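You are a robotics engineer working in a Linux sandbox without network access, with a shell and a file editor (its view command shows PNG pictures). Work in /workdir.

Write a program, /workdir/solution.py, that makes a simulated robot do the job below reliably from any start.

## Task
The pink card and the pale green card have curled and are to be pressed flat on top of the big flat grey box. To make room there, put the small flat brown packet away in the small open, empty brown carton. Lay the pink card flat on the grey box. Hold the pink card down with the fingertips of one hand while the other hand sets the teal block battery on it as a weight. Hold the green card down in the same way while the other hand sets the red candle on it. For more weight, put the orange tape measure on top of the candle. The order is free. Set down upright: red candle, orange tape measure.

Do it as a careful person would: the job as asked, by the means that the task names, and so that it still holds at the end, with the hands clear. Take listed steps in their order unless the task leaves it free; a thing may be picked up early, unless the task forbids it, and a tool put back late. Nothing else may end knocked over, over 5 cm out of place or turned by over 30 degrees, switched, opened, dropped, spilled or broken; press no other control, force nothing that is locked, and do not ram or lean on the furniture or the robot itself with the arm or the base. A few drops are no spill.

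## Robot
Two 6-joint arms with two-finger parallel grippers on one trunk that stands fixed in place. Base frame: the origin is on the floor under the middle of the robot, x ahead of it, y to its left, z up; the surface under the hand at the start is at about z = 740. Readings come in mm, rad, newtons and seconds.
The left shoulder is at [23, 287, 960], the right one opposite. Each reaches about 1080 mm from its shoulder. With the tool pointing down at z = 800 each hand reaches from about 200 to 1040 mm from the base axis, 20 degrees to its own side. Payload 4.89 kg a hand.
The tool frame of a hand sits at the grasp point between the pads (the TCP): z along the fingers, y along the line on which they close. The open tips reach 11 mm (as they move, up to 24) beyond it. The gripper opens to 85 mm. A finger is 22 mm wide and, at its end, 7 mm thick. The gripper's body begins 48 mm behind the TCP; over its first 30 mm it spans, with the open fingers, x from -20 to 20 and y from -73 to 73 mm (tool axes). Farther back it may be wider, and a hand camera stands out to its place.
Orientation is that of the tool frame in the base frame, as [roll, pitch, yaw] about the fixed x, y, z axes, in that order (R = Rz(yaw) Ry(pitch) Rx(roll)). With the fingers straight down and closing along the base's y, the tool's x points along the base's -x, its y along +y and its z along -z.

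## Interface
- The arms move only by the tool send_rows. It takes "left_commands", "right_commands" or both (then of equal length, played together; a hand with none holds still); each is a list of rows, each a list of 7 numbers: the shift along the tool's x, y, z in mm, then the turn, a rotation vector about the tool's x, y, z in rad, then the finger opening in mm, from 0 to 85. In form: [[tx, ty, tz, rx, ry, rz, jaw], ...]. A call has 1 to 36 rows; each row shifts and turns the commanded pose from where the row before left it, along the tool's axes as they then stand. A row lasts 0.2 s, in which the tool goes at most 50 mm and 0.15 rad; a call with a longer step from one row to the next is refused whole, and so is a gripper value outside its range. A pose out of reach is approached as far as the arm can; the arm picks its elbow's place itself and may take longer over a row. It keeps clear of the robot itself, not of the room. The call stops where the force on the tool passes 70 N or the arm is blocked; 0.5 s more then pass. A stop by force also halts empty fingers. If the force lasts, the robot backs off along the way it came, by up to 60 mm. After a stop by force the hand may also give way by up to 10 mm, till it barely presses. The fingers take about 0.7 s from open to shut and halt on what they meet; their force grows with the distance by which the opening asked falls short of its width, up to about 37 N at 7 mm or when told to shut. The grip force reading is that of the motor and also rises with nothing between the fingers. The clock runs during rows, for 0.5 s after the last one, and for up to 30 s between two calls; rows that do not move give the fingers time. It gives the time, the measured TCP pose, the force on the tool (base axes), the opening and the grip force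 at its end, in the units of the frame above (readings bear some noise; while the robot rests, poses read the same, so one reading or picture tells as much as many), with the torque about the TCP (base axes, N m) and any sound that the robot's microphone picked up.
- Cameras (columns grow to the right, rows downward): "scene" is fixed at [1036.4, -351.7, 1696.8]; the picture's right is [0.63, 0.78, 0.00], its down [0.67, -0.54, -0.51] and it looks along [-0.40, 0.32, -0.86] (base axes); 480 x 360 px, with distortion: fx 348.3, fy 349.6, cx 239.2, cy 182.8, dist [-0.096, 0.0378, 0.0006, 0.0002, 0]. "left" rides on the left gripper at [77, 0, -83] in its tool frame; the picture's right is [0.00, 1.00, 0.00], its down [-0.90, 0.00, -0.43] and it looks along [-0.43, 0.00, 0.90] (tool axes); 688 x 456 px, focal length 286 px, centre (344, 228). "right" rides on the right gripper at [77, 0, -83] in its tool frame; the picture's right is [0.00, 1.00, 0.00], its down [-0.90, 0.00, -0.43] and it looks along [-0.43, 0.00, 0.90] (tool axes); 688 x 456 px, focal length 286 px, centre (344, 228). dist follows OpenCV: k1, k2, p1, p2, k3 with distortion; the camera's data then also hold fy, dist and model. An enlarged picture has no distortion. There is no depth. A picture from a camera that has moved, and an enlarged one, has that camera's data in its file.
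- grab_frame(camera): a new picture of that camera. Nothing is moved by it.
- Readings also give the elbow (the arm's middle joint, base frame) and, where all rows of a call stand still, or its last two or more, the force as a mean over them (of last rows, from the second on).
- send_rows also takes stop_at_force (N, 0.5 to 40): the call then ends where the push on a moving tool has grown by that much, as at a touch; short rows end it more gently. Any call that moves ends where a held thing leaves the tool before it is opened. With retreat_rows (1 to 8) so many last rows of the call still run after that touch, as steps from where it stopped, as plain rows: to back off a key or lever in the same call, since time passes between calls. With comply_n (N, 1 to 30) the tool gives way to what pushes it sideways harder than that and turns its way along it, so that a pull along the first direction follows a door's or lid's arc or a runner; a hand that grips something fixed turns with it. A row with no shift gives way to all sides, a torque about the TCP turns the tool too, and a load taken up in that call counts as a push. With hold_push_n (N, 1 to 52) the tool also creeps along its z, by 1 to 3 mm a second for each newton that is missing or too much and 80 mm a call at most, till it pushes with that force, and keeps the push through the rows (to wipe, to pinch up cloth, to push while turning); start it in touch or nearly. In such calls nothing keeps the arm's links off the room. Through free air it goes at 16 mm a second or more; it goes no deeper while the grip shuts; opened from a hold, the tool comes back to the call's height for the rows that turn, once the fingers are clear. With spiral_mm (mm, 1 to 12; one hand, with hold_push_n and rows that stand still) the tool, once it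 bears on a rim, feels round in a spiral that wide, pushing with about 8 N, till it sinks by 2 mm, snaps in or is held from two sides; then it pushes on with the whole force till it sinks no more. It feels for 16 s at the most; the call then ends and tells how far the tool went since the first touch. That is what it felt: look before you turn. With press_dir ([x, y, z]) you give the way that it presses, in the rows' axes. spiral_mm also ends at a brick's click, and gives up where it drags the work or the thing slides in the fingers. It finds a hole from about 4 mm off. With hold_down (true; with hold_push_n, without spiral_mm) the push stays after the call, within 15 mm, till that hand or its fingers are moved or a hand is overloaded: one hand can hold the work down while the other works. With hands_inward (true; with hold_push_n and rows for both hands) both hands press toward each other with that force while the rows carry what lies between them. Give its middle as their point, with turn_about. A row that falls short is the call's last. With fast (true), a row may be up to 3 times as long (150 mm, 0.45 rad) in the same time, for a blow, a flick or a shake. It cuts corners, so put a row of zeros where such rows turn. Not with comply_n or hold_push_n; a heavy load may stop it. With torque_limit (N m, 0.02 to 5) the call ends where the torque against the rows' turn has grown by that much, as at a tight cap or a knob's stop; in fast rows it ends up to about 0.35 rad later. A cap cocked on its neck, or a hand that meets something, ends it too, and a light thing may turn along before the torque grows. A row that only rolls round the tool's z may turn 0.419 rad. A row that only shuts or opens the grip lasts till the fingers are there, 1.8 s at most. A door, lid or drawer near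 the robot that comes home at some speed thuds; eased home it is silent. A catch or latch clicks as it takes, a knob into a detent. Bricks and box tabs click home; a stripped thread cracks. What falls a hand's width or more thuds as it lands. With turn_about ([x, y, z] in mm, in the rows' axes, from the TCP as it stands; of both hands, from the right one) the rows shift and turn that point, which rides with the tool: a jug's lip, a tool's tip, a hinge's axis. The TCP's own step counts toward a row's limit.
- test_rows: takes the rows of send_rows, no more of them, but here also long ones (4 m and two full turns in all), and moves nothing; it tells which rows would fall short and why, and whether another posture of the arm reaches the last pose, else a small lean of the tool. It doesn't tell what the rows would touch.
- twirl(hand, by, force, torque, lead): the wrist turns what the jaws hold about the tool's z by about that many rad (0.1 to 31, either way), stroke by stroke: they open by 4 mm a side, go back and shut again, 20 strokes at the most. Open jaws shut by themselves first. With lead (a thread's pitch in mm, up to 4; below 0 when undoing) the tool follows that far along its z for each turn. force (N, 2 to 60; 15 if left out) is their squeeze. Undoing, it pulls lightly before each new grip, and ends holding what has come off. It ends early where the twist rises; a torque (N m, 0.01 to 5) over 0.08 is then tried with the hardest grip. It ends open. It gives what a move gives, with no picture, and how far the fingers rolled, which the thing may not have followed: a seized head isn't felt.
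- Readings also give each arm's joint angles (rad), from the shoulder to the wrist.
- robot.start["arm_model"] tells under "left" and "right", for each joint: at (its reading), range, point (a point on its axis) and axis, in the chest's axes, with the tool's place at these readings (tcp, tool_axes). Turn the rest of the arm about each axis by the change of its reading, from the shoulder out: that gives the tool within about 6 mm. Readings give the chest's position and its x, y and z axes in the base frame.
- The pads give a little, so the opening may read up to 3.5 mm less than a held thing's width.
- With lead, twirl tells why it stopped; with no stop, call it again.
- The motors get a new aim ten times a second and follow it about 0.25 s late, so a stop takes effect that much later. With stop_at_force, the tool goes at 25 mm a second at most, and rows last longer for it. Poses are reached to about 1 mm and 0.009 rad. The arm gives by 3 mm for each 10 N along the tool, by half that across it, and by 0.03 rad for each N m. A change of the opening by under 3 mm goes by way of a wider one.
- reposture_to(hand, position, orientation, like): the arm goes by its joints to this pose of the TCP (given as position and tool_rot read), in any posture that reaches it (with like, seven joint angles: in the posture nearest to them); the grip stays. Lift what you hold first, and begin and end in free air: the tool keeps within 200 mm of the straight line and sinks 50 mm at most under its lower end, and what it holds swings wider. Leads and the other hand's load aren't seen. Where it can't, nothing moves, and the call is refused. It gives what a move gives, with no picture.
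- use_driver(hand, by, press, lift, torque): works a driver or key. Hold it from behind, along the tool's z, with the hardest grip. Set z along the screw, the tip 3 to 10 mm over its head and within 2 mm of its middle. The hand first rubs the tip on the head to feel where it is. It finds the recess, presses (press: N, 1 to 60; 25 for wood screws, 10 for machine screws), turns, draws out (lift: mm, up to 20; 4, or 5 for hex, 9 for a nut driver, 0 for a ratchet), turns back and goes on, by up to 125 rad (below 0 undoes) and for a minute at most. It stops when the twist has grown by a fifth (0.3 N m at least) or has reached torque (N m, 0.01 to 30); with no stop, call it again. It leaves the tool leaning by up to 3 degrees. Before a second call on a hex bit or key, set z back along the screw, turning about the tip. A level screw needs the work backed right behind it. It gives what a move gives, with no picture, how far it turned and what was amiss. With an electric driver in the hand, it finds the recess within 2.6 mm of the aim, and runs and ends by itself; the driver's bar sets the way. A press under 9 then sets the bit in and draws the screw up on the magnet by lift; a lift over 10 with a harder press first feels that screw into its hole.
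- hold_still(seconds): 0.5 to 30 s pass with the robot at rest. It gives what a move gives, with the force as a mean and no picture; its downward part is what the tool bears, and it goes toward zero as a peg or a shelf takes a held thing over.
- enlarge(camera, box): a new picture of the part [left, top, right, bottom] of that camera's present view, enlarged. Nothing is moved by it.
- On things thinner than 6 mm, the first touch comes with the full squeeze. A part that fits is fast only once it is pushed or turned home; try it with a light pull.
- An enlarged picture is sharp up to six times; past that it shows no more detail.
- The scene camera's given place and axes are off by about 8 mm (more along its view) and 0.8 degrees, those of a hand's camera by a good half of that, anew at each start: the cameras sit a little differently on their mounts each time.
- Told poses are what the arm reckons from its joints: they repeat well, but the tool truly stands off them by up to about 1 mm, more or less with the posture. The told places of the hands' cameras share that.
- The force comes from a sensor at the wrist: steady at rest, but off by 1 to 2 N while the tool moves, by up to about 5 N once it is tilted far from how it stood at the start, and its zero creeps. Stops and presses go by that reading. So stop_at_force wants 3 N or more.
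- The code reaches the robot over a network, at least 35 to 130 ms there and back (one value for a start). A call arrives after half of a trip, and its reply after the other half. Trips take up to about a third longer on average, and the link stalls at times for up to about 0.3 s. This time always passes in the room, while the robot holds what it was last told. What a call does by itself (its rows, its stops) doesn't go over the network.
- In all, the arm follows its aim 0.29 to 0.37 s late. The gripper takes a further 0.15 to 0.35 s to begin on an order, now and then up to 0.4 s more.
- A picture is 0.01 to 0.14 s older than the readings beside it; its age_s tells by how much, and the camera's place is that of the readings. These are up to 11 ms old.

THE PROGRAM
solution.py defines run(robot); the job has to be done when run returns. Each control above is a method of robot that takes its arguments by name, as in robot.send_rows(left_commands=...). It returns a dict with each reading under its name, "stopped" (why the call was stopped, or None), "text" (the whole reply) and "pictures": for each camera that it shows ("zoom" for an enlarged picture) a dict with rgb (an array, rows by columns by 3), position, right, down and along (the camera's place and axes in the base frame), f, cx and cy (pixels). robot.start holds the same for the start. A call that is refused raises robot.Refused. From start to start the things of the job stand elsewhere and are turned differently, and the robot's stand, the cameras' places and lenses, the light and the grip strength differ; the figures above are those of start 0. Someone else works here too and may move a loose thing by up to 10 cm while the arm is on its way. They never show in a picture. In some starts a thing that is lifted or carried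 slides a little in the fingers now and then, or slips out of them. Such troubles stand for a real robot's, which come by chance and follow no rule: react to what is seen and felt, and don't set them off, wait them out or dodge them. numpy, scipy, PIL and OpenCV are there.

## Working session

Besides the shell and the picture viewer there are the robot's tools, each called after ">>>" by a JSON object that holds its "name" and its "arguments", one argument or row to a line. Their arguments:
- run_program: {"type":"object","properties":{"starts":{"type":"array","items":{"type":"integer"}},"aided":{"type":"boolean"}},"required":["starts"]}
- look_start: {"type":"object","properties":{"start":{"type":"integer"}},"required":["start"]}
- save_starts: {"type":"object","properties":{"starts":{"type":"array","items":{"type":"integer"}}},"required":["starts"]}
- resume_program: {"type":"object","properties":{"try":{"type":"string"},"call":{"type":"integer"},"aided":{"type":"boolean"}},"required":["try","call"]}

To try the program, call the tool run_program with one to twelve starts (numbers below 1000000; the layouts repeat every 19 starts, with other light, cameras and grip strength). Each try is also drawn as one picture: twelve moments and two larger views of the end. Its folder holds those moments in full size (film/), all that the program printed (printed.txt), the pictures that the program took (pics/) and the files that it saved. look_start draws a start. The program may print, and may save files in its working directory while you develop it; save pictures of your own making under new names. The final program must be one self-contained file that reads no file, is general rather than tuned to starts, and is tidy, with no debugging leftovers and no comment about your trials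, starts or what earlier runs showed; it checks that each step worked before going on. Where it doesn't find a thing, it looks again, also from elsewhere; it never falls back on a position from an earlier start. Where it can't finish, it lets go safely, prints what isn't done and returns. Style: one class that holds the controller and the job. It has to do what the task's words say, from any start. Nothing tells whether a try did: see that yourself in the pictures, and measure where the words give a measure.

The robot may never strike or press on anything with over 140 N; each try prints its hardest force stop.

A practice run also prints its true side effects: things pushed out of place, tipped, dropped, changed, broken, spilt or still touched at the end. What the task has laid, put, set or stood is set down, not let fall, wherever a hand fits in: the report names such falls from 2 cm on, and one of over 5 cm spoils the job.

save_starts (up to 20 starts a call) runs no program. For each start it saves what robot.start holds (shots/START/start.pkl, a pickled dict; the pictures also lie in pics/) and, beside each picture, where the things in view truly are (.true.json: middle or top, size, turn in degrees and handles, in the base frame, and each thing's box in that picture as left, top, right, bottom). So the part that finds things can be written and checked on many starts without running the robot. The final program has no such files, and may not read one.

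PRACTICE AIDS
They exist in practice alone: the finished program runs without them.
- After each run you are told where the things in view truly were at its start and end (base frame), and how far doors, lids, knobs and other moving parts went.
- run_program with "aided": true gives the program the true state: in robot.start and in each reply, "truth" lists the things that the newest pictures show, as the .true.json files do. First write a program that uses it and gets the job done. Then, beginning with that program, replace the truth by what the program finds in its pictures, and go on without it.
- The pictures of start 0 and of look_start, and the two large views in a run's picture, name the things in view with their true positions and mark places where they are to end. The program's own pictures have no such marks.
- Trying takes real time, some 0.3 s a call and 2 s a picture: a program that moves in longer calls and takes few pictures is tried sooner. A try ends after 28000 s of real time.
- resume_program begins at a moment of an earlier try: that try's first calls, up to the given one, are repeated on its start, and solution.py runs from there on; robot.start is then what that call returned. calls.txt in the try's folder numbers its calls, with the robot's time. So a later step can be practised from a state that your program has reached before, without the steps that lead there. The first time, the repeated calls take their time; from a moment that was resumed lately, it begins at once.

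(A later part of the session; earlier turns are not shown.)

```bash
v=V[1]; im=v['rgb'][:,:,::-1].copy(); im[v['free']==0]//=2; im[v['free']==0,2]+=60
cv2.imwrite('/workdir/dev/a.png',im)
E
cd dev; python3 t1.py
```

```text
8 packe [2, 0, 0] -1 | pink  [2, -1, 2] -0 | green [2, 1, 0] 0 | batte [3, 1, 0] 3 | candl [2, 2, 0] 64 | tape  [-1, -1, 0] 2 | box [2, -1, 0] -0 | carto [2, -4, 0] 0 tilt [ 0.09 -0.03  1.  ]
    0.85 0.83 t [1.89 1.3  0.68 0.55]
11 packe [9, -1, 0] 0 | pink  [1, -1, 2] -0 | green [0, 1, 0] 0 | batte [0, 1, 0] 2 | candl [1, 1, 0] 43 | tape  [-3, -1, 0] -2 | box [1, -1, 0] -0 | carto [2, -2, 0] 0 tilt [ 0.09 -0.06  0.99]
    0.91 0.85 t [1.65 1.29 0.61 0.46]
14 packe [0, 1, 0] 0 | pink  [0, 1, 2] 1 | green [-1, 0, 0] 0 | batte [0, 1, 0] 0 | candl [-1, 1, 0] 38 | tape  [2, 2, 0] -19 | box [-1, 0, 0] 0 | carto [2, -2, 0] 0 tilt [0.08 0.03 1.  ]
    0.9 0.83 t [1.58 0.96 0.58 0.48]
1 packe [-1, 1, 0] -0 | pink  [1, 1, 4] 0 | green [-1, 0, 0] -0 | batte [-1, 1, 0] 1 | candl [-1, 1, 0] 28 | tape  [-1, -1, 0] -11 | box [-1, 1, 0] 0 | carto [-4, -2, 0] 0 tilt [ 0.08 -0.02  1.  ]
    0.87 0.85 t [1.51 1.26 0.6  0.43]
13 packe [0, -2, 0] 1 | pink  [0, -3, 1] -1 | green [-2, -1, 0] 1 | batte [-1, -2, 0] -1 | candl [-2, -1, 0] 6 | tape  [-4, -2, 0] 4 | box [-1, -3, 0] 0 | carto [0, -4, 0] 0 tilt [ 0.07 -0.08  0.99]
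    0.83 0.83 t [1.61 1.36 0.64 0.55]
16 packe [0, -1, 0] 0 | pink  [0, -2, 5] -0 | green [-2, -1, 0] 0 | batte [-1, 0, 0] 4 | candl [-1, -1, 0] -90 | tape  [0, 1, 0] 15 | box [-1, 1, 0] 0 | carto [-4, -2, 0] 0 tilt [ 0.08 -0.04  1.  ]
    0.88 0.85 t [1.54 1.29 0.6  0.5 ]
```

```bash
cd /workdir && wc -l solution.py && sed -n 1,420p solution.py
```

```text
814 solution.py
"""Presses two cards flat on the grey box under weights, after clearing the box.

Lengths are in mm, angles in rad, poses are 4 x 4 matrices in the base frame.
"""
from itertools import product

import cv2
import numpy as np
from scipy import ndimage
from scipy.optimize import least_squares
from scipy.spatial import cKDTree
from scipy.spatial.transform import Rotation

inv, norm, deg = np.linalg.inv, np.linalg.norm, np.radians

# The robot: link lengths, the stand, and the balls (x, y, z, radius) that enclose each link.
SIDE = {"left": 1, "right": -1}
OTHER = {"left": "right", "right": "left"}
SHOULDER = np.array([60.0, 420.0, 960.0])
UPPER_ARM, FOREARM, WRIST_OFFSET, WRIST, HAND = 425.0, 392.0, 134.0, 100.0, 242.0
STAND = [((40, 0, 760), (240, 1100, 76)), ((10, 0, 1300), (70, 70, 1100))]
SHOULDER_BALLS = [(0, 0, -110, 68), (0, 0, -50, 62), (0, 0, 5, 64), (0, -70, 0, 62), (0, -150, 0, 64)]
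UPPER_BALLS = [(0, -138, z, 50) for z in range(70, 400, 71)] + [(0, -150, 425, 64), (0, -70, 425, 60)]
FORE_BALLS = ([(0, -7, 0, 60)] + [(0, -7, z, 45) for z in range(56, 350, 56)]
              + [(0, 12, 392, 46), (0, -30, 392, 45), (0, -80, 392, 43)])
WRIST_BALLS = [(-18, 0, 0, 46), (45, 0, 0, 44)]
HAND_BALLS = [(0, 0, -260, 46), (0, 0, -212, 44), (0, 0, -165, 44), (0, 0, -120, 44),
              (0, 18, -76, 24), (0, -18, -76, 24), (52, 0, -108, 14), (82, 0, -94, 23)]
ARM = len(SHOULDER_BALLS + UPPER_BALLS + FORE_BALLS + WRIST_BALLS)
PADS = 12
FINGER_HALF_WIDTH = 11.0
DOWN = np.diag([-1.0, 1.0, -1.0, 1.0])

# The things: size (long, across, high), corner radius, and ranges of hue, saturation and brightness.
TABLE = 740.0
BOX, CARTON, WALL = np.array([300.0, 260.0, 90.0]), np.array([200.0, 110.0, 100.0]), 4.0
BOX_TOP, CARTON_RIM = TABLE + BOX[2], TABLE + CARTON[2]
THINGS = {
    "packet": dict(size=(105, 60, 18), round=0, colour=((20, 40), (0.22, 0.60), (0.55, 9))),
    "pink card": dict(size=(127, 76, 1), round=0, colour=((-65, -12), (0.16, 0.60), (0.60, 9))),
    "green card": dict(size=(127, 76, 1), round=0, colour=((110, 200), (0.06, 0.24), (0.70, 9))),
    "battery": dict(size=(45, 26, 17), round=2, colour=((168, 212), (0.22, 1), (0.25, 9))),
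    "candle": dict(size=(60, 60, 70), round=2, colour=((-20, 12), (0.42, 1), (0.15, 9))),
    "tape measure": dict(size=(60, 36, 68), round=11, colour=((18, 42), (0.60, 1), (0.38, 9))),
}
CARTON_INSIDE = ((12, 44), (0.50, 1), (0.06, 0.55))

# Where a hand looks from to map the table: x, y to its own side, z, forward tilt and turn in degrees.
SURVEY = [(450, 220, 1290, -15, 0), (360, 290, 1320, -10, -20), (460, 370, 1290, -15, 15),
          (380, 460, 1320, -5, -10), (480, 550, 1300, -5, 10), (590, 540, 1320, 15, 0),
          (710, 470, 1300, 25, -20), (620, 380, 1320, 20, 10), (740, 290, 1300, 25, -10),
          (620, 210, 1300, 10, -25)]
MAP_ORIGIN, MAP_SHAPE, MAP_CELL = np.array([200.0, -1200.0, 740.0]), (144, 300, 70), 8.0


def shift(x=0.0, y=0.0, z=0.0):
    """Pure shifts; the arguments may be arrays."""
    offset = np.stack(np.broadcast_arrays(x, y, z), -1)
    pose = np.zeros(offset.shape[:-1] + (4, 4)) + np.eye(4)
    pose[..., :3, 3] = offset
    return pose


def turn(axis, angle):
    """Pure turns about axis 0, 1 or 2; the angle may be an array."""
    pose = np.zeros(np.shape(angle) + (4, 4)) + np.eye(4)
    i, j = (axis + 1) % 3, (axis + 2) % 3
    pose[..., i, i] = pose[..., j, j] = np.cos(angle)
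    pose[..., j, i], pose[..., i, j] = np.sin(angle), -np.sin(angle)
    return pose


def screw(six):
    """The pose given by a shift and a rotation vector."""
    pose = shift(*six[:3])
    pose[:3, :3] = Rotation.from_rotvec(six[3:]).as_matrix()
    return pose


def pointing(yaw, tilt):
    """Tool axes with a level closing line and the fingers tilted from straight down toward yaw."""
    return turn(2, yaw) @ turn(1, -np.asarray(tilt)) @ DOWN


def place(pose, points):
    """Points given in the frame of a pose (or of many poses), in the base frame."""
    return np.asarray(points) @ np.swapaxes(pose[..., :3, :3], -1, -2) + pose[..., None, :3, 3]


def combinations(*values):
    """Every combination of the values, as one flat array for each argument."""
    return [a.ravel() for a in np.meshgrid(*values, indexing="ij")]


def box_distance(points, pose, size):
    """Signed distance from points to a box."""
    beyond = np.abs((points - pose[:3, 3]) @ pose[:3, :3]) - np.asarray(size) / 2
    return norm(np.maximum(beyond, 0), axis=-1) + np.minimum(beyond.max(-1), 0)


def ball_distance(balls, others):
    """For each ball, the gap to the nearest of the others."""
    a, b = balls[..., :3], others[:, :3]
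    squared = (a * a).sum(-1)[..., None] - 2 * a @ b.T + (b * b).sum(-1)
    return (np.sqrt(np.maximum(squared, 0)) - others[:, 3]).min(-1) - balls[..., 3]


def fingertip(gap):
    """How far the fingertips reach beyond the TCP at an opening."""
    return np.sqrt(57.15 ** 2 - (gap / 2 - 4.9) ** 2) - 32.6


def corners(name):
    """Points whose convex hull is the thing, in its own frame."""
    half, radius = np.array(THINGS[name]["size"]) / 2, THINGS[name]["round"]
    if name == "candle":
        angle, z = combinations(np.arange(24) * np.pi / 12, [1 - half[2], half[2] - 1])
        return np.stack([half[0] * np.cos(angle), half[0] * np.sin(angle), z], -1)
    signs = np.array(list(product((-1, 1), repeat=3)))
    if not radius:
        return signs * half
    outward = np.array(list(product((0, 1), repeat=3))[1:])
    return (signs[:, None] * (half - radius + radius * outward / norm(outward, axis=1)[:, None])).reshape(-1, 3)


class CardPresser:
    """Controls both arms and does the job. A step that goes wrong raises RuntimeError."""

    def __init__(self, robot):
        self.robot = robot
        self.reading = dict(robot.start)
        self.limits = {hand: np.delete(robot.start["arm_model"][hand]["range"], 2, axis=0) for hand in SIDE}
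        self.jaw = {hand: 85.0 for hand in SIDE}
        self.held = {hand: None for hand in SIDE}
        self.pressing = None
        self.mount = {hand: np.eye(4) for hand in SIDE}
        self.white = {}
        self.at = {}
        self.box = self.carton = self.clutter = None
        self.fixtures = [(shift(*middle), size) for middle, size in STAND]
        self.centre = np.array([450.0, 0.0])
        self.stowed = False
        self.weighted = set()

    # ---------------------------------------------------------------- the arms' geometry

    def tool(self, hand):
        pose = shift(*self.reading[hand + "_position"])
        pose[:3, :3] = Rotation.from_euler("xyz", self.reading[hand + "_tool_rot"]).as_matrix()
        return pose

    def joints(self, hand):
        return np.delete(self.reading[hand + "_joint angles"], 2)

    def gap(self, hand):
        return float(np.clip(self.reading[hand + "_finger_gap"], 0, 85))

    @staticmethod
    def links(hand, q):
        """Poses of the shoulder, upper arm, forearm, wrist and tool."""
        side, q = SIDE[hand], np.moveaxis(q, -1, 0)
        shoulder = shift(*SHOULDER * (1, side, 1)) @ turn(2, -side * q[0])
        upper = shoulder @ turn(1, q[1])
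        fore = upper @ shift(z=UPPER_ARM) @ turn(1, q[2])
        wrist = fore @ shift(0, -side * WRIST_OFFSET, FOREARM) @ turn(1, -q[3])
        flange = wrist @ shift(WRIST) @ turn(0, side * (q[4] - np.pi / 2)) @ turn(2, side * q[5])
        return shoulder, upper, fore, wrist, flange @ DOWN @ shift(z=HAND)

    @staticmethod
    def solve(hand, pose, flip=1):
        """Joint angles for tool poses, with the wrist bent one way (flip 1) or the other (-1); NaN out of reach."""
        side = SIDE[hand]
        x, y, z = np.moveaxis(pose[..., :3, 3] - HAND * pose[..., :3, 2] - SHOULDER * (1, side, 1), -1, 0)
        with np.errstate(invalid="ignore"):
            heading = np.arctan2(y, x) + side * np.arcsin(WRIST_OFFSET / np.hypot(x, y))
            m = turn(2, -heading) @ pose @ DOWN
            pitch = np.arctan2(flip * m[..., 0, 2], flip * m[..., 2, 2])
            out = np.sqrt(x * x + y * y - WRIST_OFFSET ** 2) - WRIST * np.cos(pitch)
            up = z + WRIST * np.sin(pitch)
            elbow = np.arccos((out ** 2 + up ** 2 - UPPER_ARM ** 2 - FOREARM ** 2) / (2 * UPPER_ARM * FOREARM))
            lift = np.arctan2(out, up) - np.arctan2(FOREARM * np.sin(elbow), UPPER_ARM + FOREARM * np.cos(elbow))
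            return np.stack([-side * heading, lift, elbow, (lift + elbow - pitch + 1.3) % (2 * np.pi) - 1.3,
                             flip * np.arccos(side * m[..., 1, 2]),
                             side * np.arctan2(flip * m[..., 1, 0], flip * m[..., 1, 1])], -1)

    @staticmethod
    def finger_balls(gap):
        """Balls round the finger linkages and, last, the pads, in the tool frame."""
        half, tip = gap / 2, fingertip(gap)
        swing = 0.718 - np.arcsin((half - 4.9) / 57.15)
        knuckle = np.array([0, 30.6 + 31.7 * np.cos(swing - 0.12), -84 + 31.7 * np.sin(swing - 0.12), 10])
        joint = np.array([0, half + 26, tip - 50, 11])
        links = [knuckle, (2 * knuckle + joint) / 3, (knuckle + 2 * joint) / 3, joint]
        links += [(x, half + 8, tip - 46, 10) for x in (-10, 10)]
        links += [(x, half / 2 + 10, tip / 2 - 62, 10) for x in (-10, 10)]
        pads = [(x * (11 - r), half + r, tip - back, r) for x in (-1, 1) for back, r in ((4, 4), (16, 7), (30, 7))]
        return np.vstack([np.array(part) * (1, side, 1, 1) for part in (links, pads) for side in (-1, 1)])

    def balls(self, hand, q=None, gap=None):
        """Balls that enclose an arm, for one posture or many; by default as it stands."""
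        frames = self.links(hand, self.joints(hand) if q is None else q)
        gripper = np.vstack([HAND_BALLS, self.finger_balls(self.gap(hand) if gap is None else gap)])
        parts = [np.array(part) * (1, SIDE[hand], 1, 1)
                 for part in (SHOULDER_BALLS, UPPER_BALLS, FORE_BALLS, WRIST_BALLS, gripper)]
        centres = np.concatenate([place(frame, part[:, :3]) for frame, part in zip(frames, parts)], -2)
        radii = np.broadcast_to(np.vstack(parts)[:, 3:], centres.shape[:-1] + (1,))
        return np.concatenate([centres, radii], -1)

    def load_balls(self, hand, q=None):
        """Balls on the outline of what the hand holds."""
        name, grasp = self.held[hand]
        points = np.array(list(product((-0.47, 0, 0.47), repeat=3))) * THINGS[name]["size"]
        centres = place(self.links(hand, self.joints(hand) if q is None else q)[-1] @ inv(grasp), points)
        return np.concatenate([centres, np.full(centres.shape[:-1] + (1,), 4.0)], -1)

    def body(self, hand):
        """Balls round an arm as it stands, with its load."""
        return np.vstack([self.balls(hand)] + ([self.load_balls(hand)] if self.held[hand] else []))

    # ---------------------------------------------------------------- clearance

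    def room(self, balls, skip=()):
        """Gaps from balls to the mapped clutter, and to the surfaces whose shape is known."""
        points, radii = balls[..., :3], balls[..., 3]
        cells = np.moveaxis((points - MAP_ORIGIN) / MAP_CELL, -1, 0)
        clutter = ndimage.map_coordinates(self.clutter, cells, order=1, mode="nearest")
        known = points[..., 2] - TABLE
        things = [(pose, THINGS[name]["size"]) for name, pose in self.at.items() if name not in skip]
        for pose, size in self.fixtures + things:
            near = (np.abs(points - pose[:3, 3]) < np.abs(pose[:3, :3]) @ size / 2 + 110).all(-1)
            known[near] = np.minimum(known[near], box_distance(points[near], pose, size))
        return clutter - radii, known - radii

    def risk(self, hand, q, gap, skip=(), others=None, touch=False, spare=0.0, loaded=False):
        """How near each posture comes to anything: near 0 is roomy, over 1 is too tight.

        With touch the pads are meant to meet something; spare widens all margins.
        """
        balls = self.balls(hand, q, gap)
        arm, moving = balls[:, :ARM], balls[:, len(SHOULDER_BALLS) + 2:-PADS if touch else None]
        if loaded:
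            moving = np.concatenate([moving, self.load_balls(hand, q)], 1)
        size = np.clip(moving[0, :, 3], 4, 45)
        clutter, known = self.room(moving, skip)
        terms = [(2 + size / 5 + spare - clutter) / (6 + size / 3),
                 (size / 4 - 2.5 + spare - known) / (0.6 + size / 4)]
        if others is not None:
            terms.append((12 + spare - ball_distance(np.concatenate([arm[:, :5], moving], 1), others)) / 14)
        own, gripper = arm[:, :-5], balls[:, ARM + 2:ARM + len(HAND_BALLS) + 1]
        apart = norm(gripper[:, :, None, :3] - own[:, None, :, :3], axis=-1) - gripper[:, :, 3:] - own[:, None, :, 3]
        terms.append((8 - apart.min(2)) / 8)
        return np.exp(np.minimum(3 * np.concatenate(terms, 1), 60)).sum(1) ** (1 / 3)

    def rate(self, hand, poses, gap, **how):
        """Rates runs of tool poses (step, option), each with the wrist bent both ways.

        Returns the usable ones, best first, as (cost, option, joint angles of each step).
        """
        q = np.concatenate([self.solve(hand, poses, flip) for flip in (1, -1)], 1)
        low, high = self.limits[hand].T
        slack = np.minimum(q - low, high - q)
        slack[..., 2] = np.minimum(slack[..., 2], q[..., 2] - 0.2)
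        slack[..., 4] = np.minimum(slack[..., 4] - 0.1, np.abs(q[..., 4]) - 0.25)
        slack = slack.min((0, 2))
        usable = np.flatnonzero((slack > 0.05) & (np.ptp(q, axis=0).max(-1) < 1.2))
        cost = 0.6 * np.exp(-slack / 0.15) + 0.04 * np.abs(q[0] - self.joints(hand)).sum(-1) + 0.5 * (q[0, :, 4] < 0)
        worst = np.zeros(len(cost))
        for step in q:
            if len(usable):
                worst[usable] = np.maximum(worst[usable], self.risk(hand, step[usable], gap, **how))
                usable = usable[worst[usable] < 1]
        cost += 2 * worst
        return [(cost[i], i % poses.shape[1], q[:, i]) for i in usable[np.argsort(cost[usable])]]

    # ---------------------------------------------------------------- moving

    def rows(self, hand, poses):
        steps = inv(np.concatenate([self.tool(hand)[None], poses[:-1]])) @ poses
        return np.c_[steps[:, :3, 3], Rotation.from_matrix(steps[:, :3, :3]).as_rotvec(),
                     np.full(len(steps), self.jaw[hand])]

    def send(self, paths, **options):
        """Moves the hands through the poses given for each; returns why it was stopped, or None."""
        for first in range(0, len(next(iter(paths.values()))), 36):
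            commands = {hand + "_commands": self.rows(hand, poses[first:first + 36]).tolist()
                        for hand, poses in paths.items()}
            reply = self.robot.send_rows(**commands, **options)
            self.reading.update(reply)
            self.check_loads()
            if reply["stopped"]:
                return reply["stopped"]
        return None

    def check_loads(self):
        """Notices a thing that has left the fingers."""
        for hand, load in self.held.items():
            if load and self.jaw[hand] > 0 and self.gap(hand) < self.jaw[hand] + 4:
                self.at[load[0]] = self.tool(hand) @ inv(load[1])
                self.held[hand] = None
                raise RuntimeError(f"the {load[0]} slipped out of the fingers")

    def line(self, hand, goal, step=25.0, **options):
        """Moves the tool straight to a pose; returns why it was stopped, or None."""
        start = self.tool(hand)
        way = goal[:3, 3] - start[:3, 3]
        spin = Rotation.from_matrix(start[:3, :3].T @ goal[:3, :3]).as_rotvec()
        count = int(max(norm(way) / step, norm(spin) / 0.08)) + 1
        poses = [shift(*way * k) @ start @ screw(np.r_[0, 0, 0, spin * k]) for k in np.arange(1, count + 1) / count]
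        return self.send({hand: np.array(poses)}, **options)

    def reach(self, hand, goal, step=25.0):
        """A straight move that has to arrive."""
        stopped = self.line(hand, goal, step)
        if norm(self.tool(hand)[:3, 3] - goal[:3, 3]) > 8:
            raise RuntimeError(f"the {hand} hand did not arrive ({stopped or 'it fell short'})")

    def set_jaw(self, hand, opening):
        self.jaw[hand] = float(np.clip(opening, 0, 85))
        self.send({hand: self.tool(hand)[None]})

    def sample(self, hand, route, step):
        """Postures along straight stretches in joint space, no more than a row apart."""
        dense = np.vstack([np.linspace(a, b, 80) for a, b in zip(route, route[1:])])
        poses = self.links(hand, dense)[-1]
        moves = inv(poses[:-1]) @ poses[1:]
        effort = np.max([norm(moves[:, :3, 3], axis=1) / step,
                         Rotation.from_matrix(moves[:, :3, :3]).magnitude() / (0.003 * step),
                         np.abs(np.diff(dense, axis=0)).max(1) / (0.004 * step)], 0)
        along = np.r_[0, np.cumsum(effort + 1e-9)]
        marks = np.linspace(0, along[-1], int(along[-1]) + 2)
        return np.stack([np.interp(marks, along, column) for column in dense.T], -1)

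    def stretch_risk(self, hand, start, end, others, gap):
        q = self.sample(hand, [start, end], 20.0)
        return self.risk(hand, q, gap, others=others, spare=10.0, loaded=bool(self.held[hand])), len(q)

    def route(self, hand, goal, others):
        """Corner postures of a clear way to a goal posture, or None."""
        start, gap = self.joints(hand), max(self.gap(hand), self.jaw[hand] if not self.held[hand] else 0)
        low, high = self.limits[hand].T
        rated = {}

        def detours(q):
            pose = self.links(hand, q)[-1]
            inward = SHOULDER[:2] * (1, SIDE[hand]) - pose[:2, 3]
            back, up = combinations([0, 0.25], [60, 140, 240, 340])
            lifted = self.solve(hand, shift(*np.outer(inward, back), up) @ pose, np.sign(q[4]))
            swung = [q - (0, k, 0, k, 0, 0) for k in (0.3, 0.7)]
            return [q] + [p for p in [*lifted, *swung] if np.all((low < p) & (p < high)) and np.abs(p - q).max() < 1.5]

        def cost(way):
            total = 0.0
            for a, b in zip(way, way[1:]):
                key = a.tobytes() + b.tobytes()
                if key not in rated:
                    risks, length = self.stretch_risk(hand, a, b, others, gap)
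                    ends = [risks[i] for i, q in ((0, a), (-1, b)) if q is start or q is goal]
                    excess = max(risks.max() - 1.05 * max(ends + [0]), 0)
                    rated[key] = np.inf if excess > 0 and risks.max() > 1 else length + 40 * excess
                total += rated[key]
                if total == np.inf:
                    break
            return total

        ways = [[start, a, b, goal] for a in detours(start) for b in detours(goal)]
        ways.sort(key=lambda way: np.abs(np.diff(way, axis=0))[:, :3].sum())
        clear = []
        for way in ways:
            if cost(way) < np.inf:
                clear.append(way)
            if len(clear) == 5:
                break
        noise = np.random.default_rng(0).normal(size=(60, 6)) * (0.4, 0.3, 0.4, 0.6, 0.5, 0.8) - (0, 0.3, 0.1, 0, 0, 0)
        for k, offset in enumerate([] if clear else noise):
            way = ways[k % len(ways)]
            way = way[:2] + [np.clip((way[1] + way[2]) / 2 + offset, low + 0.2, high - 0.2)] + way[2:]
            if cost(way) < np.inf:
                return way
        return min(clear, key=cost, default=None)

    def travel(self, hand, goal, then=(), opening=None):
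        """Takes an arm to a posture by a clear way; the other arm makes room for it and for the postures in then."""
        other = OTHER[hand]
        if opening is not None:
            self.jaw[hand] = float(min(opening, 85))
        if self.pressing != other:
            way = self.route(hand, goal, self.balls(other)[:len(SHOULDER_BALLS)])
            if way is not None:
                self.make_way(other, self.balls(hand, np.vstack([self.sample(hand, way, 70.0), *then])))
        way = self.route(hand, goal, self.body(other))
        if way is None:
            raise RuntimeError(f"no clear way for the {hand} arm")
        self.follow(hand, way)

    def make_way(self, hand, swept):
        """Moves an arm aside if it is near the balls that the other is about to sweep."""
        swept = swept[:, len(SHOULDER_BALLS):ARM + len(HAND_BALLS) + 4].reshape(-1, 4)
        if ball_distance(self.body(hand)[len(SHOULDER_BALLS) + 2:], swept).min() > 45:
            return
        x, y, z, yaw = combinations([250, 350, 450, 550], np.arange(100, 900, 110), [1000, 1120, 1260], [-0.8, 0, 0.8])
        axes = turn(2, yaw) @ self.tool(hand) if self.held[hand] else pointing(yaw, 0)
        axes[:, :3, 3] = np.c_[x, SIDE[hand] * y, z]
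        options = self.rate(hand, axes[None], self.gap(hand), spare=25.0, loaded=bool(self.held[hand]))[:120]
        spots = [(cost + np.exp((45 - ball_distance(self.balls(hand, q[0])[7:], swept).min()) / 25), q[0])
                 for cost, _, q in options]
        for _, q in sorted(spots, key=lambda spot: spot[0])[:4]:
            way = self.route(hand, q, self.body(OTHER[hand]))
            if way is not None:
                self.follow(hand, way)
                return

    def follow(self, hand, way):
        """Runs a way in rows; where the wrist passes straight, the arm goes by its joints."""
        q = self.sample(hand, way, 40.0)[1:]
        while len(q):
            straight = np.abs(q[:, 4]) < 0.2
            count = int(np.argmax(straight)) if straight.any() else len(q)
            if count:
                stopped = self.send({hand: self.links(hand, q[:count])[-1]})
            else:
```

```bash
cd /workdir && sed -n 420,1000p solution.py
```

```text
            else:
                count = int(np.argmin(straight)) + 1
                pose = self.links(hand, q[count - 1])[-1]
                reply = self.robot.reposture_to(
                    hand=hand, position=pose[:3, 3].tolist(), like=np.insert(q[count - 1], 2, 0).tolist(),
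                    orientation=Rotation.from_matrix(pose[:3, :3]).as_euler("xyz").tolist())
                self.reading.update(reply)
                stopped = reply["stopped"]
            if np.abs(self.joints(hand) - q[count - 1]).max() > 0.12:
                raise RuntimeError(f"the {hand} arm did not arrive ({stopped or 'it fell short'})")
            q = q[count:]

    # ---------------------------------------------------------------- pictures

    def snap(self, hand):
        """A picture of a hand's camera, with its pose and the pixels that the robot leaves free."""
        return self.as_view(hand, self.robot.grab_frame(camera=hand)["pictures"][hand])

    def as_view(self, hand, picture):
        told = np.eye(4)
        told[:3] = np.stack([picture[key] for key in ("right", "down", "along", "position")], 1)
        lens = np.array([[picture["f"], 0, picture["cx"] - 0.5], [0, picture["f"], picture["cy"] - 0.5], [0, 0, 1]])
        view = dict(hand=hand, rgb=picture["rgb"], told=told, pose=told @ self.mount[hand], lens=lens, blobs={})
        hidden = np.zeros(view["rgb"].shape[:2], np.uint8)
        for balls, own in ((self.balls(hand)[ARM + len(HAND_BALLS):], True), (self.balls(OTHER[hand]), False)):
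            pixels, depths = self.project(view, balls[:, :3])
            for pixel, depth, radius in zip(pixels, depths, balls[:, 3]):
                if depth > radius:
                    cv2.circle(hidden, pixel.astype(int).tolist(), int(lens[0, 0] * (1.1 * radius + 3) / depth), 1, -1)
            if own:
                hidden = np.maximum.accumulate(hidden, axis=0)
                hidden[-32:] = 1
        view["free"] = 1 - hidden
        view["inner"] = cv2.erode(view["free"], np.ones((7, 7)), borderType=cv2.BORDER_CONSTANT, borderValue=0)
        return view

    @staticmethod
    def project(view, points):
        """Pixels and depths of points."""
        seen = (points - view["pose"][:3, 3]) @ view["pose"][:3, :3] @ view["lens"].T
        return seen[..., :2] / np.maximum(seen[..., 2:], 1), seen[..., 2]

    @staticmethod
    def ground(view, pixel, height):
        """Where the ray of a pixel meets a height."""
        ray = view["pose"][:3, :3] @ inv(view["lens"]) @ np.r_[pixel, 1]
        return view["pose"][:3, 3] + ray * (height - view["pose"][2, 3]) / min(ray[2], -1e-3)

    def balance(self, hand, views):
        """Takes what is nearly grey in a camera's pictures as its white."""
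        pixels = np.vstack([view["rgb"][::6, ::6].reshape(-1, 3) for view in views]).astype(float)
        top = pixels.max(1)
        grey = pixels[(np.ptp(pixels, axis=1) < 0.28 * top) & (top > 70) & (top < 245)]
        self.white[hand] = np.median(grey / grey.mean(1, keepdims=True), 0) * np.median(grey)

    def coloured(self, view, colour):
        """The free pixels within ranges of hue, saturation and brightness."""
        if "hsv" not in view:
            rgb = cv2.GaussianBlur((view["rgb"] / self.white[view["hand"]]).astype(np.float32), (0, 0), 1.0)
            view["hsv"] = cv2.cvtColor(rgb, cv2.COLOR_RGB2HSV)
            view["hsv"][..., 0] = (view["hsv"][..., 0] + 90) % 360 - 90
        low, high = np.array(colour, float).T
        return cv2.inRange(view["hsv"], low, high) & view["free"]

    def blobs(self, view, name):
        """Outlines of the patches that have a thing's colour."""
        if name not in view["blobs"]:
            mask = cv2.morphologyEx(self.coloured(view, THINGS[name]["colour"]), cv2.MORPH_OPEN, np.ones((3, 3)))
            mask = cv2.morphologyEx(mask, cv2.MORPH_CLOSE, np.ones((5, 5)))
            outlines = cv2.findContours(mask, cv2.RETR_EXTERNAL, cv2.CHAIN_APPROX_NONE)[0]
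            view["blobs"][name] = [outline[:, 0] for outline in outlines if cv2.contourArea(outline) > 30]
        return view["blobs"][name]

    @staticmethod
    def outside(pixels, shape):
        """How far pixels lie outside the convex hull of a shape's points (negative inside)."""
        hull = shape[cv2.convexHull(shape.astype(np.float32), returnPoints=False)[:, 0]].astype(float)
        edges = np.roll(hull, -1, 0) - hull
        normals = edges[:, ::-1] * (1, -1) / (norm(edges, axis=1)[:, None] + 1e-9)
        return (pixels @ normals.T - (hull * normals).sum(1)).max(1)

    # ---------------------------------------------------------------- finding things

    def sightings(self, name, views, pose, slack):
        """For each view that shows the thing about there: the view, its patch and points on its own edge."""
        found = []
        for view in views:
            shape, depth = self.project(view, place(pose, corners(name)))
            if depth.min() < 30:
                continue
            reach = slack * view["lens"][0, 0] / depth.mean()
            parts = [blob for blob in self.blobs(view, name) if np.mean(self.outside(blob, shape) < reach) > 0.7]
            if parts:
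                patch = np.vstack(parts)
                edge = patch[(self.outside(patch, patch) > -1.5) & (view["inner"][patch[:, 1], patch[:, 0]] > 0)]
                if len(edge) > 15:
                    found.append((view, patch, edge[np.linspace(0, len(edge) - 1, 48).astype(int)]))
        return found

    def overlap(self, name, pose, view, patch):
        """How well a patch and the thing's outline agree (0 to 1), and how much of the outline is in sight."""
        shape = cv2.convexHull(self.project(view, place(pose, corners(name)))[0].round().astype(np.int32))
        model, seen = (cv2.fillConvexPoly(np.zeros_like(view["free"]), hull, 1) & view["free"]
                       for hull in (shape, cv2.convexHull(patch)))
        area = cv2.countNonZero(model)
        return cv2.countNonZero(model & seen) / max(cv2.countNonZero(model | seen), 1), area / (cv2.contourArea(shape) + 1)

    def fit(self, name, views, pose, spread, axes=np.eye(3), slack=25.0):
        """Fits a thing's outline to its patches, shifting and turning it by about spread along the axes.

        Returns the pose and the agreement in each view that shows enough of it.
        """
        spread, points = np.array(spread, float), corners(name)
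        frame = shift(*pose[:3, 3])
        frame[:3, :3] = axes
        free, rest = spread > 0, inv(frame) @ pose

        def moved(x):
            six = np.zeros(6)
            six[free] = x * spread[free]
            return frame @ screw(six) @ rest

        def misfit(x, seen):
            shape, errors = place(moved(x), points), [0.7 * x]
            for view, _, edge in seen:
                pixels, depth = self.project(view, shape)
                errors.append((self.outside(edge, pixels) + 0.5) * depth.mean() / view["lens"][0, 0])
            return np.concatenate(errors)

        x, seen = np.zeros(free.sum()), []
        for loss, reach in (("soft_l1", slack), ("cauchy", 10.0)):
            seen = self.sightings(name, views, moved(x), reach)
            if seen:
                x = least_squares(misfit, x, loss=loss, f_scale=1.5, args=(seen,), ftol=1e-3, max_nfev=25).x
        scores = [self.overlap(name, moved(x), view, patch) for view, patch, _ in seen]
        return moved(x), [agreement for agreement, share in scores if share > 0.45]

    def rests(self, name):
        """The ways a thing may rest: its axes, and the height of the surface under it."""
        levels = [TABLE, BOX_TOP]
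        if name == "tape measure":
            levels.append(BOX_TOP + THINGS["candle"]["size"][2])
        return [(np.eye(4), level) for level in levels]

    def locate(self, name, views, near=None):
        """Finds a thing in the views by colour and shape and notes its pose; tells whether it did."""
        size = np.array(THINGS[name]["size"], float)
        largest = size.prod() / size.min()
        guesses = []
        for axes, level in self.rests(name):
            height = level + np.abs(axes[2, :3]) @ size / 2
            spots = []
            for view in views:
                for blob in self.blobs(view, name):
                    hull = cv2.convexHull(blob)
                    spot = self.ground(view, (blob.min(0) + blob.max(0)) / 2, height)
                    area = cv2.contourArea(hull) * (self.project(view, spot)[1] / view["lens"][0, 0]) ** 2
                    within = norm(spot[:2] - (self.centre if near is None else near[:2])) < (900 if near is None else 220)
                    if within and 0.25 < area / largest < 2.6:
                        spots.append(spot)
            spots = np.reshape(spots, (-1, 3))
            for _ in range(2):
                if len(spots):
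                    close = norm(spots[:, None] - spots, axis=-1) < 28
                    group = close[close.sum(1).argmax()]
                    guesses.append((group.sum(), shift(*np.median(spots[group], 0)), axes))
                    spots = spots[~group]
        most = max([count for count, _, _ in guesses], default=0)
        spread = (30, 30, 25, 0.2, 0.2, 0.8) if name == "pink card" else (30, 30, 0, 0, 0, 0.8)
        best = (0.0, None)
        for count, spot, axes in guesses:
            if count < 0.4 * most:
                continue
            chosen = sorted((seen[0] for seen in self.sightings(name, views, spot @ axes, 45.0)),
                            key=lambda view: norm(view["pose"][:3, 3] - spot[:3, 3]))[:8]
            for yaw in (0, np.pi / 3, -np.pi / 3):
                pose, scores = self.fit(name, chosen, spot @ turn(2, yaw) @ axes, spread, slack=45.0)
                merit = sum(max(score - 0.65, 0) for score in scores)
                if merit > best[0] and len(scores) >= min(len(views) // 4, 2):
                    best = (merit, pose)
        if best[1] is not None:
            self.at[name] = best[1]
        return best[1] is not None

    def overhead(self, view, image, xs, ys, height):
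        """An image of a view laid on a level grid, and the weight that it deserves there."""
        pixels, depth = self.project(view, np.stack(np.broadcast_arrays(xs[:, None], ys, height), -1))
        u, v = np.moveaxis(pixels.astype(np.float32), -1, 0)
        weight = cv2.remap(view["inner"], u, v, cv2.INTER_NEAREST) * (depth > 50) / np.maximum(depth, 50) ** 2
        return cv2.remap(image, u, v, cv2.INTER_LINEAR), weight

    def rectangle(self, views, size, height, middle, reach, yaws):
        """The level rectangle near a point whose sides lie best on edges in the views: its pose and score."""
        cell, (long, across) = 2.0, np.round(np.asarray(size[:2]) / 4).astype(int)
        span = int((reach + norm(size[:2]) / 2) / cell) + 2
        steps = np.arange(-span, span + 1) * cell
        edges, total = 0.0, 1e-12
        for view in views:
            light = np.log(view["rgb"].astype(np.float32).mean(2) + 12)
            image, weight = self.overhead(view, light, middle[0] + steps, middle[1] + steps, height)
            gx, gy = np.gradient(cv2.GaussianBlur(image, (0, 0), 0.8))
            edges = edges + np.stack([gx * gx, gx * gy, gy * gy], -1) * (weight / (gx * gx + gy * gy + 9e-4))[..., None]
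            total = total + weight[..., None]
        edges, best = (edges / total).astype(np.float32), (-1.0, None)
        inside = np.hypot(steps[:, None], steps) <= reach
        for yaw in yaws:
            c, s = np.cos(yaw), np.sin(yaw)
            level = cv2.warpAffine(edges, cv2.getRotationMatrix2D((span, span), -np.degrees(yaw), 1), edges.shape[:2])
            ends = cv2.blur(level @ np.float32([c * c, 2 * c * s, s * s]), (2 * across + 1, 1))
            sides = cv2.blur(level @ np.float32([s * s, -2 * c * s, c * c]), (1, 2 * long + 1))
            score = sum(np.sqrt(np.roll(ends, k * long, 0).clip(0)) + np.sqrt(np.roll(sides, k * across, 1).clip(0))
                        for k in (-1, 1)) * inside / 4
            i, j = np.unravel_index(score.argmax(), score.shape)
            if score[i, j] > best[0]:
                best = (score[i, j], shift(*middle[:2], height) @ turn(2, yaw) @ shift(steps[i], steps[j]))
        return best[1], best[0]

    def find_carton(self, views):
        """The carton's rim: round a dark brown patch that stays put at the rim's height from every side."""
        xs, ys = np.arange(250, 1100, 10.0), np.arange(-1000, 1000, 10.0)
        laid = [self.overhead(view, self.coloured(view, CARTON_INSIDE), xs, ys, CARTON_RIM) for view in views]
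        brown = sum(mask * weight for mask, weight in laid) / (sum(weight for _, weight in laid) + 1e-5)
        peak, rims = cv2.blur(brown, (7, 7)) - cv2.blur(brown, (31, 31)), []
        for _ in range(3):
            i, j = np.unravel_index(peak.argmax(), peak.shape)
            rims.append(self.rectangle(views, CARTON - WALL, CARTON_RIM, (xs[i], ys[j]), 90, deg(np.arange(0, 180, 3))))
            peak[np.hypot(xs[:, None] - xs[i], ys - ys[j]) < 150] = -1
        return max(rims, key=lambda rim: rim[1])

    # ---------------------------------------------------------------- mapping the table

    def calibrate(self, views):
        """Finds how each camera really sits on its hand, from features that several views share."""
        sift, features, pairs = cv2.SIFT_create(900, contrastThreshold=0.015), [], []
        for view in views:
            points, marks = sift.detectAndCompute(cv2.cvtColor(view["rgb"], cv2.COLOR_RGB2GRAY), view["inner"])
            rays = np.array([(p.pt[0] - 0.25, p.pt[1] - 0.25, 1) for p in points]) @ inv(view["lens"]).T
            features.append((rays / norm(rays, axis=1)[:, None], marks))
        told = np.array([view["told"] for view in views])
        for i, j in product(range(len(views)), repeat=2):
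            if i < j and 50 < norm(told[i, :3, 3] - told[j, :3, 3]) < 480:
                pairs += [(i, j, *features[i][0][a.queryIdx], *features[j][0][a.trainIdx])
                          for a, b in cv2.BFMatcher().knnMatch(features[i][1], features[j][1], k=2)
                          if a.distance < 0.7 * b.distance]
        pairs, spread = np.array(pairs), np.array([4, 4, 4, 0.007, 0.007, 0.007])

        def mounts(x):
            return {hand: screw(six * spread) for hand, six in zip(SIDE, x.reshape(2, 6))}

        def misfit(x, pairs):
            mount = mounts(x)
            first, second = (told @ np.array([mount[view["hand"]] for view in views]))[pairs[:, :2].T.astype(int)]
            a, b = (first[:, :3, :3] @ pairs[:, 2:5, None])[..., 0], (second[:, :3, :3] @ pairs[:, 5:, None])[..., 0]
            across_a, across_b = (np.cross(first[:, :3, 3] - second[:, :3, 3], ray) for ray in (a, b))
            return views[0]["lens"][0, 0] * (across_a * b).sum(1) / np.sqrt((across_a ** 2 + across_b ** 2).sum(1))

        x = np.zeros(12)
        for limit in (5.0, 1.5):
            good = pairs[np.abs(misfit(x, pairs)) < limit]
            x = least_squares(lambda x: np.r_[misfit(x, good), 1.5 * x], x, loss="soft_l1", f_scale=0.5).x
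        self.mount = mounts(x)
        for view in views:
            view["pose"] = view["told"] @ self.mount[view["hand"]]

    @staticmethod
    def depth_points(view, neighbours):
        """Points in space for the pixels of a view that its neighbours match at one depth only."""
        def small(image):
            return cv2.resize(image, None, fx=0.5, fy=0.5, interpolation=cv2.INTER_AREA)

        def mean(image):
            return cv2.blur(image, (5, 5))

        lens = np.array([[0.5, 0, -0.25], [0, 0.5, -0.25], [0, 0, 1]]) @ view["lens"]
        (image, usable), *rest = [(np.sqrt(small(v["rgb"].astype(np.float32).mean(2)) + 4), small(v["inner"]))
                                  for v in [view] + neighbours]
        average = mean(image)
        variance = mean(image * image) - average ** 2 + 0.01
        nearness = np.linspace(1 / 1500, 1 / 150, 110)
        match, count = np.zeros((2, len(nearness)) + image.shape, np.float32)
        for neighbour, (other, valid) in zip(neighbours, rest):
            between = inv(neighbour["pose"]) @ view["pose"]
            for k, near in enumerate(nearness):
                plane = lens @ (between[:3, :3] + np.outer(between[:3, 3], (0, 0, near))) @ inv(lens)
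                warped, seen = (cv2.warpPerspective(source, plane, image.shape[::-1], flags=kind | cv2.WARP_INVERSE_MAP)
                                for source, kind in ((other, cv2.INTER_LINEAR), (valid, cv2.INTER_NEAREST)))
                level = mean(warped)
                alike = 2 * (mean(warped * image) - level * average) / (mean(warped * warped) - level ** 2 + variance)
                match[k] += seen * np.maximum(alike, 0)
                count[k] += seen
        match /= np.maximum(count, 2)
        v, u = np.nonzero((match[1:-1].max(0) > 0.6) & (usable > 0))
        curves = match[:, v, u]
        k = curves[1:-1].argmax(0) + 1
        before, best, after = (curves[k + d, np.arange(len(k))] for d in (-1, 0, 1))
        sure = best - (curves * (np.abs(np.arange(len(nearness))[:, None] - k) > 3)).max(0) > 0.06
        between = np.clip((after - before) / np.maximum(2 * (2 * best - before - after), 1e-6), -0.5, 0.5)
        near = nearness[k] + between * (nearness[1] - nearness[0])
        return place(view["pose"], np.c_[u, v, np.ones(len(u))] @ inv(lens).T / near[:, None])[sure]

    def point_cloud(self, views):
        """Points above the table on which at least three views agree."""
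        clouds = []
        for view in views:
            same = [v for v in views if v is not view and v["hand"] == view["hand"]]
            same.sort(key=lambda v: norm(v["pose"][:3, 3] - view["pose"][:3, 3]))
            points = self.depth_points(view, same[:4])
            cells = (points - MAP_ORIGIN) / MAP_CELL
            clouds.append(points[((cells > (1, 1, 3)) & (cells < np.subtract(MAP_SHAPE, (1, 1, 8)))).all(1)])
        points = np.vstack(clouds)
        points = points[sum(cKDTree(cloud).query(points, distance_upper_bound=8)[0] < 8 for cloud in clouds) >= 3]
        return points[cKDTree(points).query(points, k=[12], distance_upper_bound=15)[0][:, 0] < 15]

    def carton_walls(self, points):
        """The carton's four walls, each as high as the points over it reach (an open flap)."""
        local, walls = place(inv(self.carton), points), []
        for axis, side in product((0, 1), (-1, 1)):
            size, middle = CARTON.copy(), np.zeros(3)
            size[axis], middle[axis] = WALL, side * (CARTON[axis] - WALL) / 2
            over = local[(np.abs(local[:, axis] - middle[axis] - 10 * side) < 20) & (local[:, 2] > 30)
                         & (np.abs(local[:, 1 - axis]) < CARTON[1 - axis] / 2 - 25) & (local[:, 2] < 130), 2]
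            flap = np.percentile(over, 90) + 5 if len(over) > 30 else 0.0
            walls.append((self.carton @ shift(*middle[:2], (flap - size[2]) / 2), size + (0, 0, flap)))
            if flap:
                middle[axis] += 10 * side
                size[axis] = 20
                walls.append((self.carton @ shift(*middle[:2], flap / 2), (*size[:2], flap)))
        return walls

    def build_map(self, points):
        """Keeps the box and the carton as shapes, and all that is no thing of the job as a distance field."""
        walls = self.carton_walls(points)
        self.fixtures = self.fixtures[:len(STAND)] + [(self.box @ shift(z=-BOX[2] / 2), BOX)] + walls
        known = [(self.box @ shift(z=-BOX[2] / 2 - 5), BOX + (30, 30, 0), 14), (self.box, (*BOX[:2] - 30, 50), 14),
                 (self.carton @ shift(z=-CARTON[2] / 2), CARTON, 18)] + [(*wall, 16) for wall in walls]
        known += [(pose, THINGS[name]["size"], 20) for name, pose in self.at.items() if name != "pink card"]
        for pose, size, margin in known:
            points = points[box_distance(points, pose, size) > margin]
        cells = np.round((points - MAP_ORIGIN) / MAP_CELL).astype(int)
        heights = np.full(MAP_SHAPE[:2], -1)
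        np.maximum.at(heights, (cells[:, 0], cells[:, 1]), cells[:, 2])
        tall = ndimage.grey_dilation(np.where(heights * MAP_CELL > 280, heights, -1), 3)
        for bridge in ((19, 1), (1, 19)):
            heights = np.maximum(heights, ndimage.grey_erosion(ndimage.grey_closing(tall, bridge), 3))
        self.clutter = MAP_CELL * ndimage.distance_transform_edt(np.arange(MAP_SHAPE[2]) > heights[..., None])

    def move_both(self, goals):
        """Takes both arms at once to postures high over the table."""
        count = max(len(self.sample(hand, [self.joints(hand), q], 42.0)) for hand, q in goals.items()) + 1
        stopped = self.send({hand: self.links(hand, np.linspace(self.joints(hand), q, count)[1:])[-1]
                             for hand, q in goals.items()})
        if stopped:
            raise RuntimeError(f"the arms were stopped while looking round ({stopped})")

    def look_round(self):
        """Takes overlapping pictures of the whole work area from above."""
        views = []
        for x, y, z, tilt, yaw in SURVEY:
            goals = {}
            for hand, side in SIDE.items():
                home = np.array([300, side * SHOULDER[1], z])
                spot = np.array([x + 0.6 * (self.centre[0] - 435), side * y + 0.7 * self.centre[1], z])
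                spots = home + np.linspace(1, 0, 30)[:, None] * (spot - home)
                q = self.solve(hand, shift(*spots.T) @ pointing(side * deg(yaw), deg(tilt)))
                goals[hand] = q[np.argmax(q[:, 2] > 0.45)]
            self.move_both(goals)
            views += [self.snap(hand) for hand in SIDE]
        return views

    def survey(self):
        """Calibrates the cameras, finds everything and maps the clutter."""
        self.move_both({hand: self.solve(hand, shift(z=1250 - self.tool(hand)[2, 3]) @ self.tool(hand))
                        for hand in SIDE})
        views = [self.snap(hand) for hand in SIDE]
        for view in views:
            self.balance(view["hand"], [view])
        self.centre = np.array([450.0, np.mean([self.tool(hand)[1, 3] for hand in SIDE])])
        if self.locate("pink card", views):
            self.centre = self.at["pink card"][:2, 3] + (0, 100)
        self.understand(self.look_round())

    def understand(self, views):
        for hand in SIDE:
            self.balance(hand, [view for view in views if view["hand"] == hand])
        self.calibrate(views)
        self.at = {}
        for name in THINGS:
            self.locate(name, views)
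        self.carton, score = self.find_carton(views)
        self.box, score = self.rectangle(views, BOX, BOX_TOP, self.at["green card"][:2, 3], 170, deg(np.arange(0, 180, 1.5)))
        self.build_map(self.point_cloud(views))


def run(robot):
    CardPresser(robot).do_job()
```

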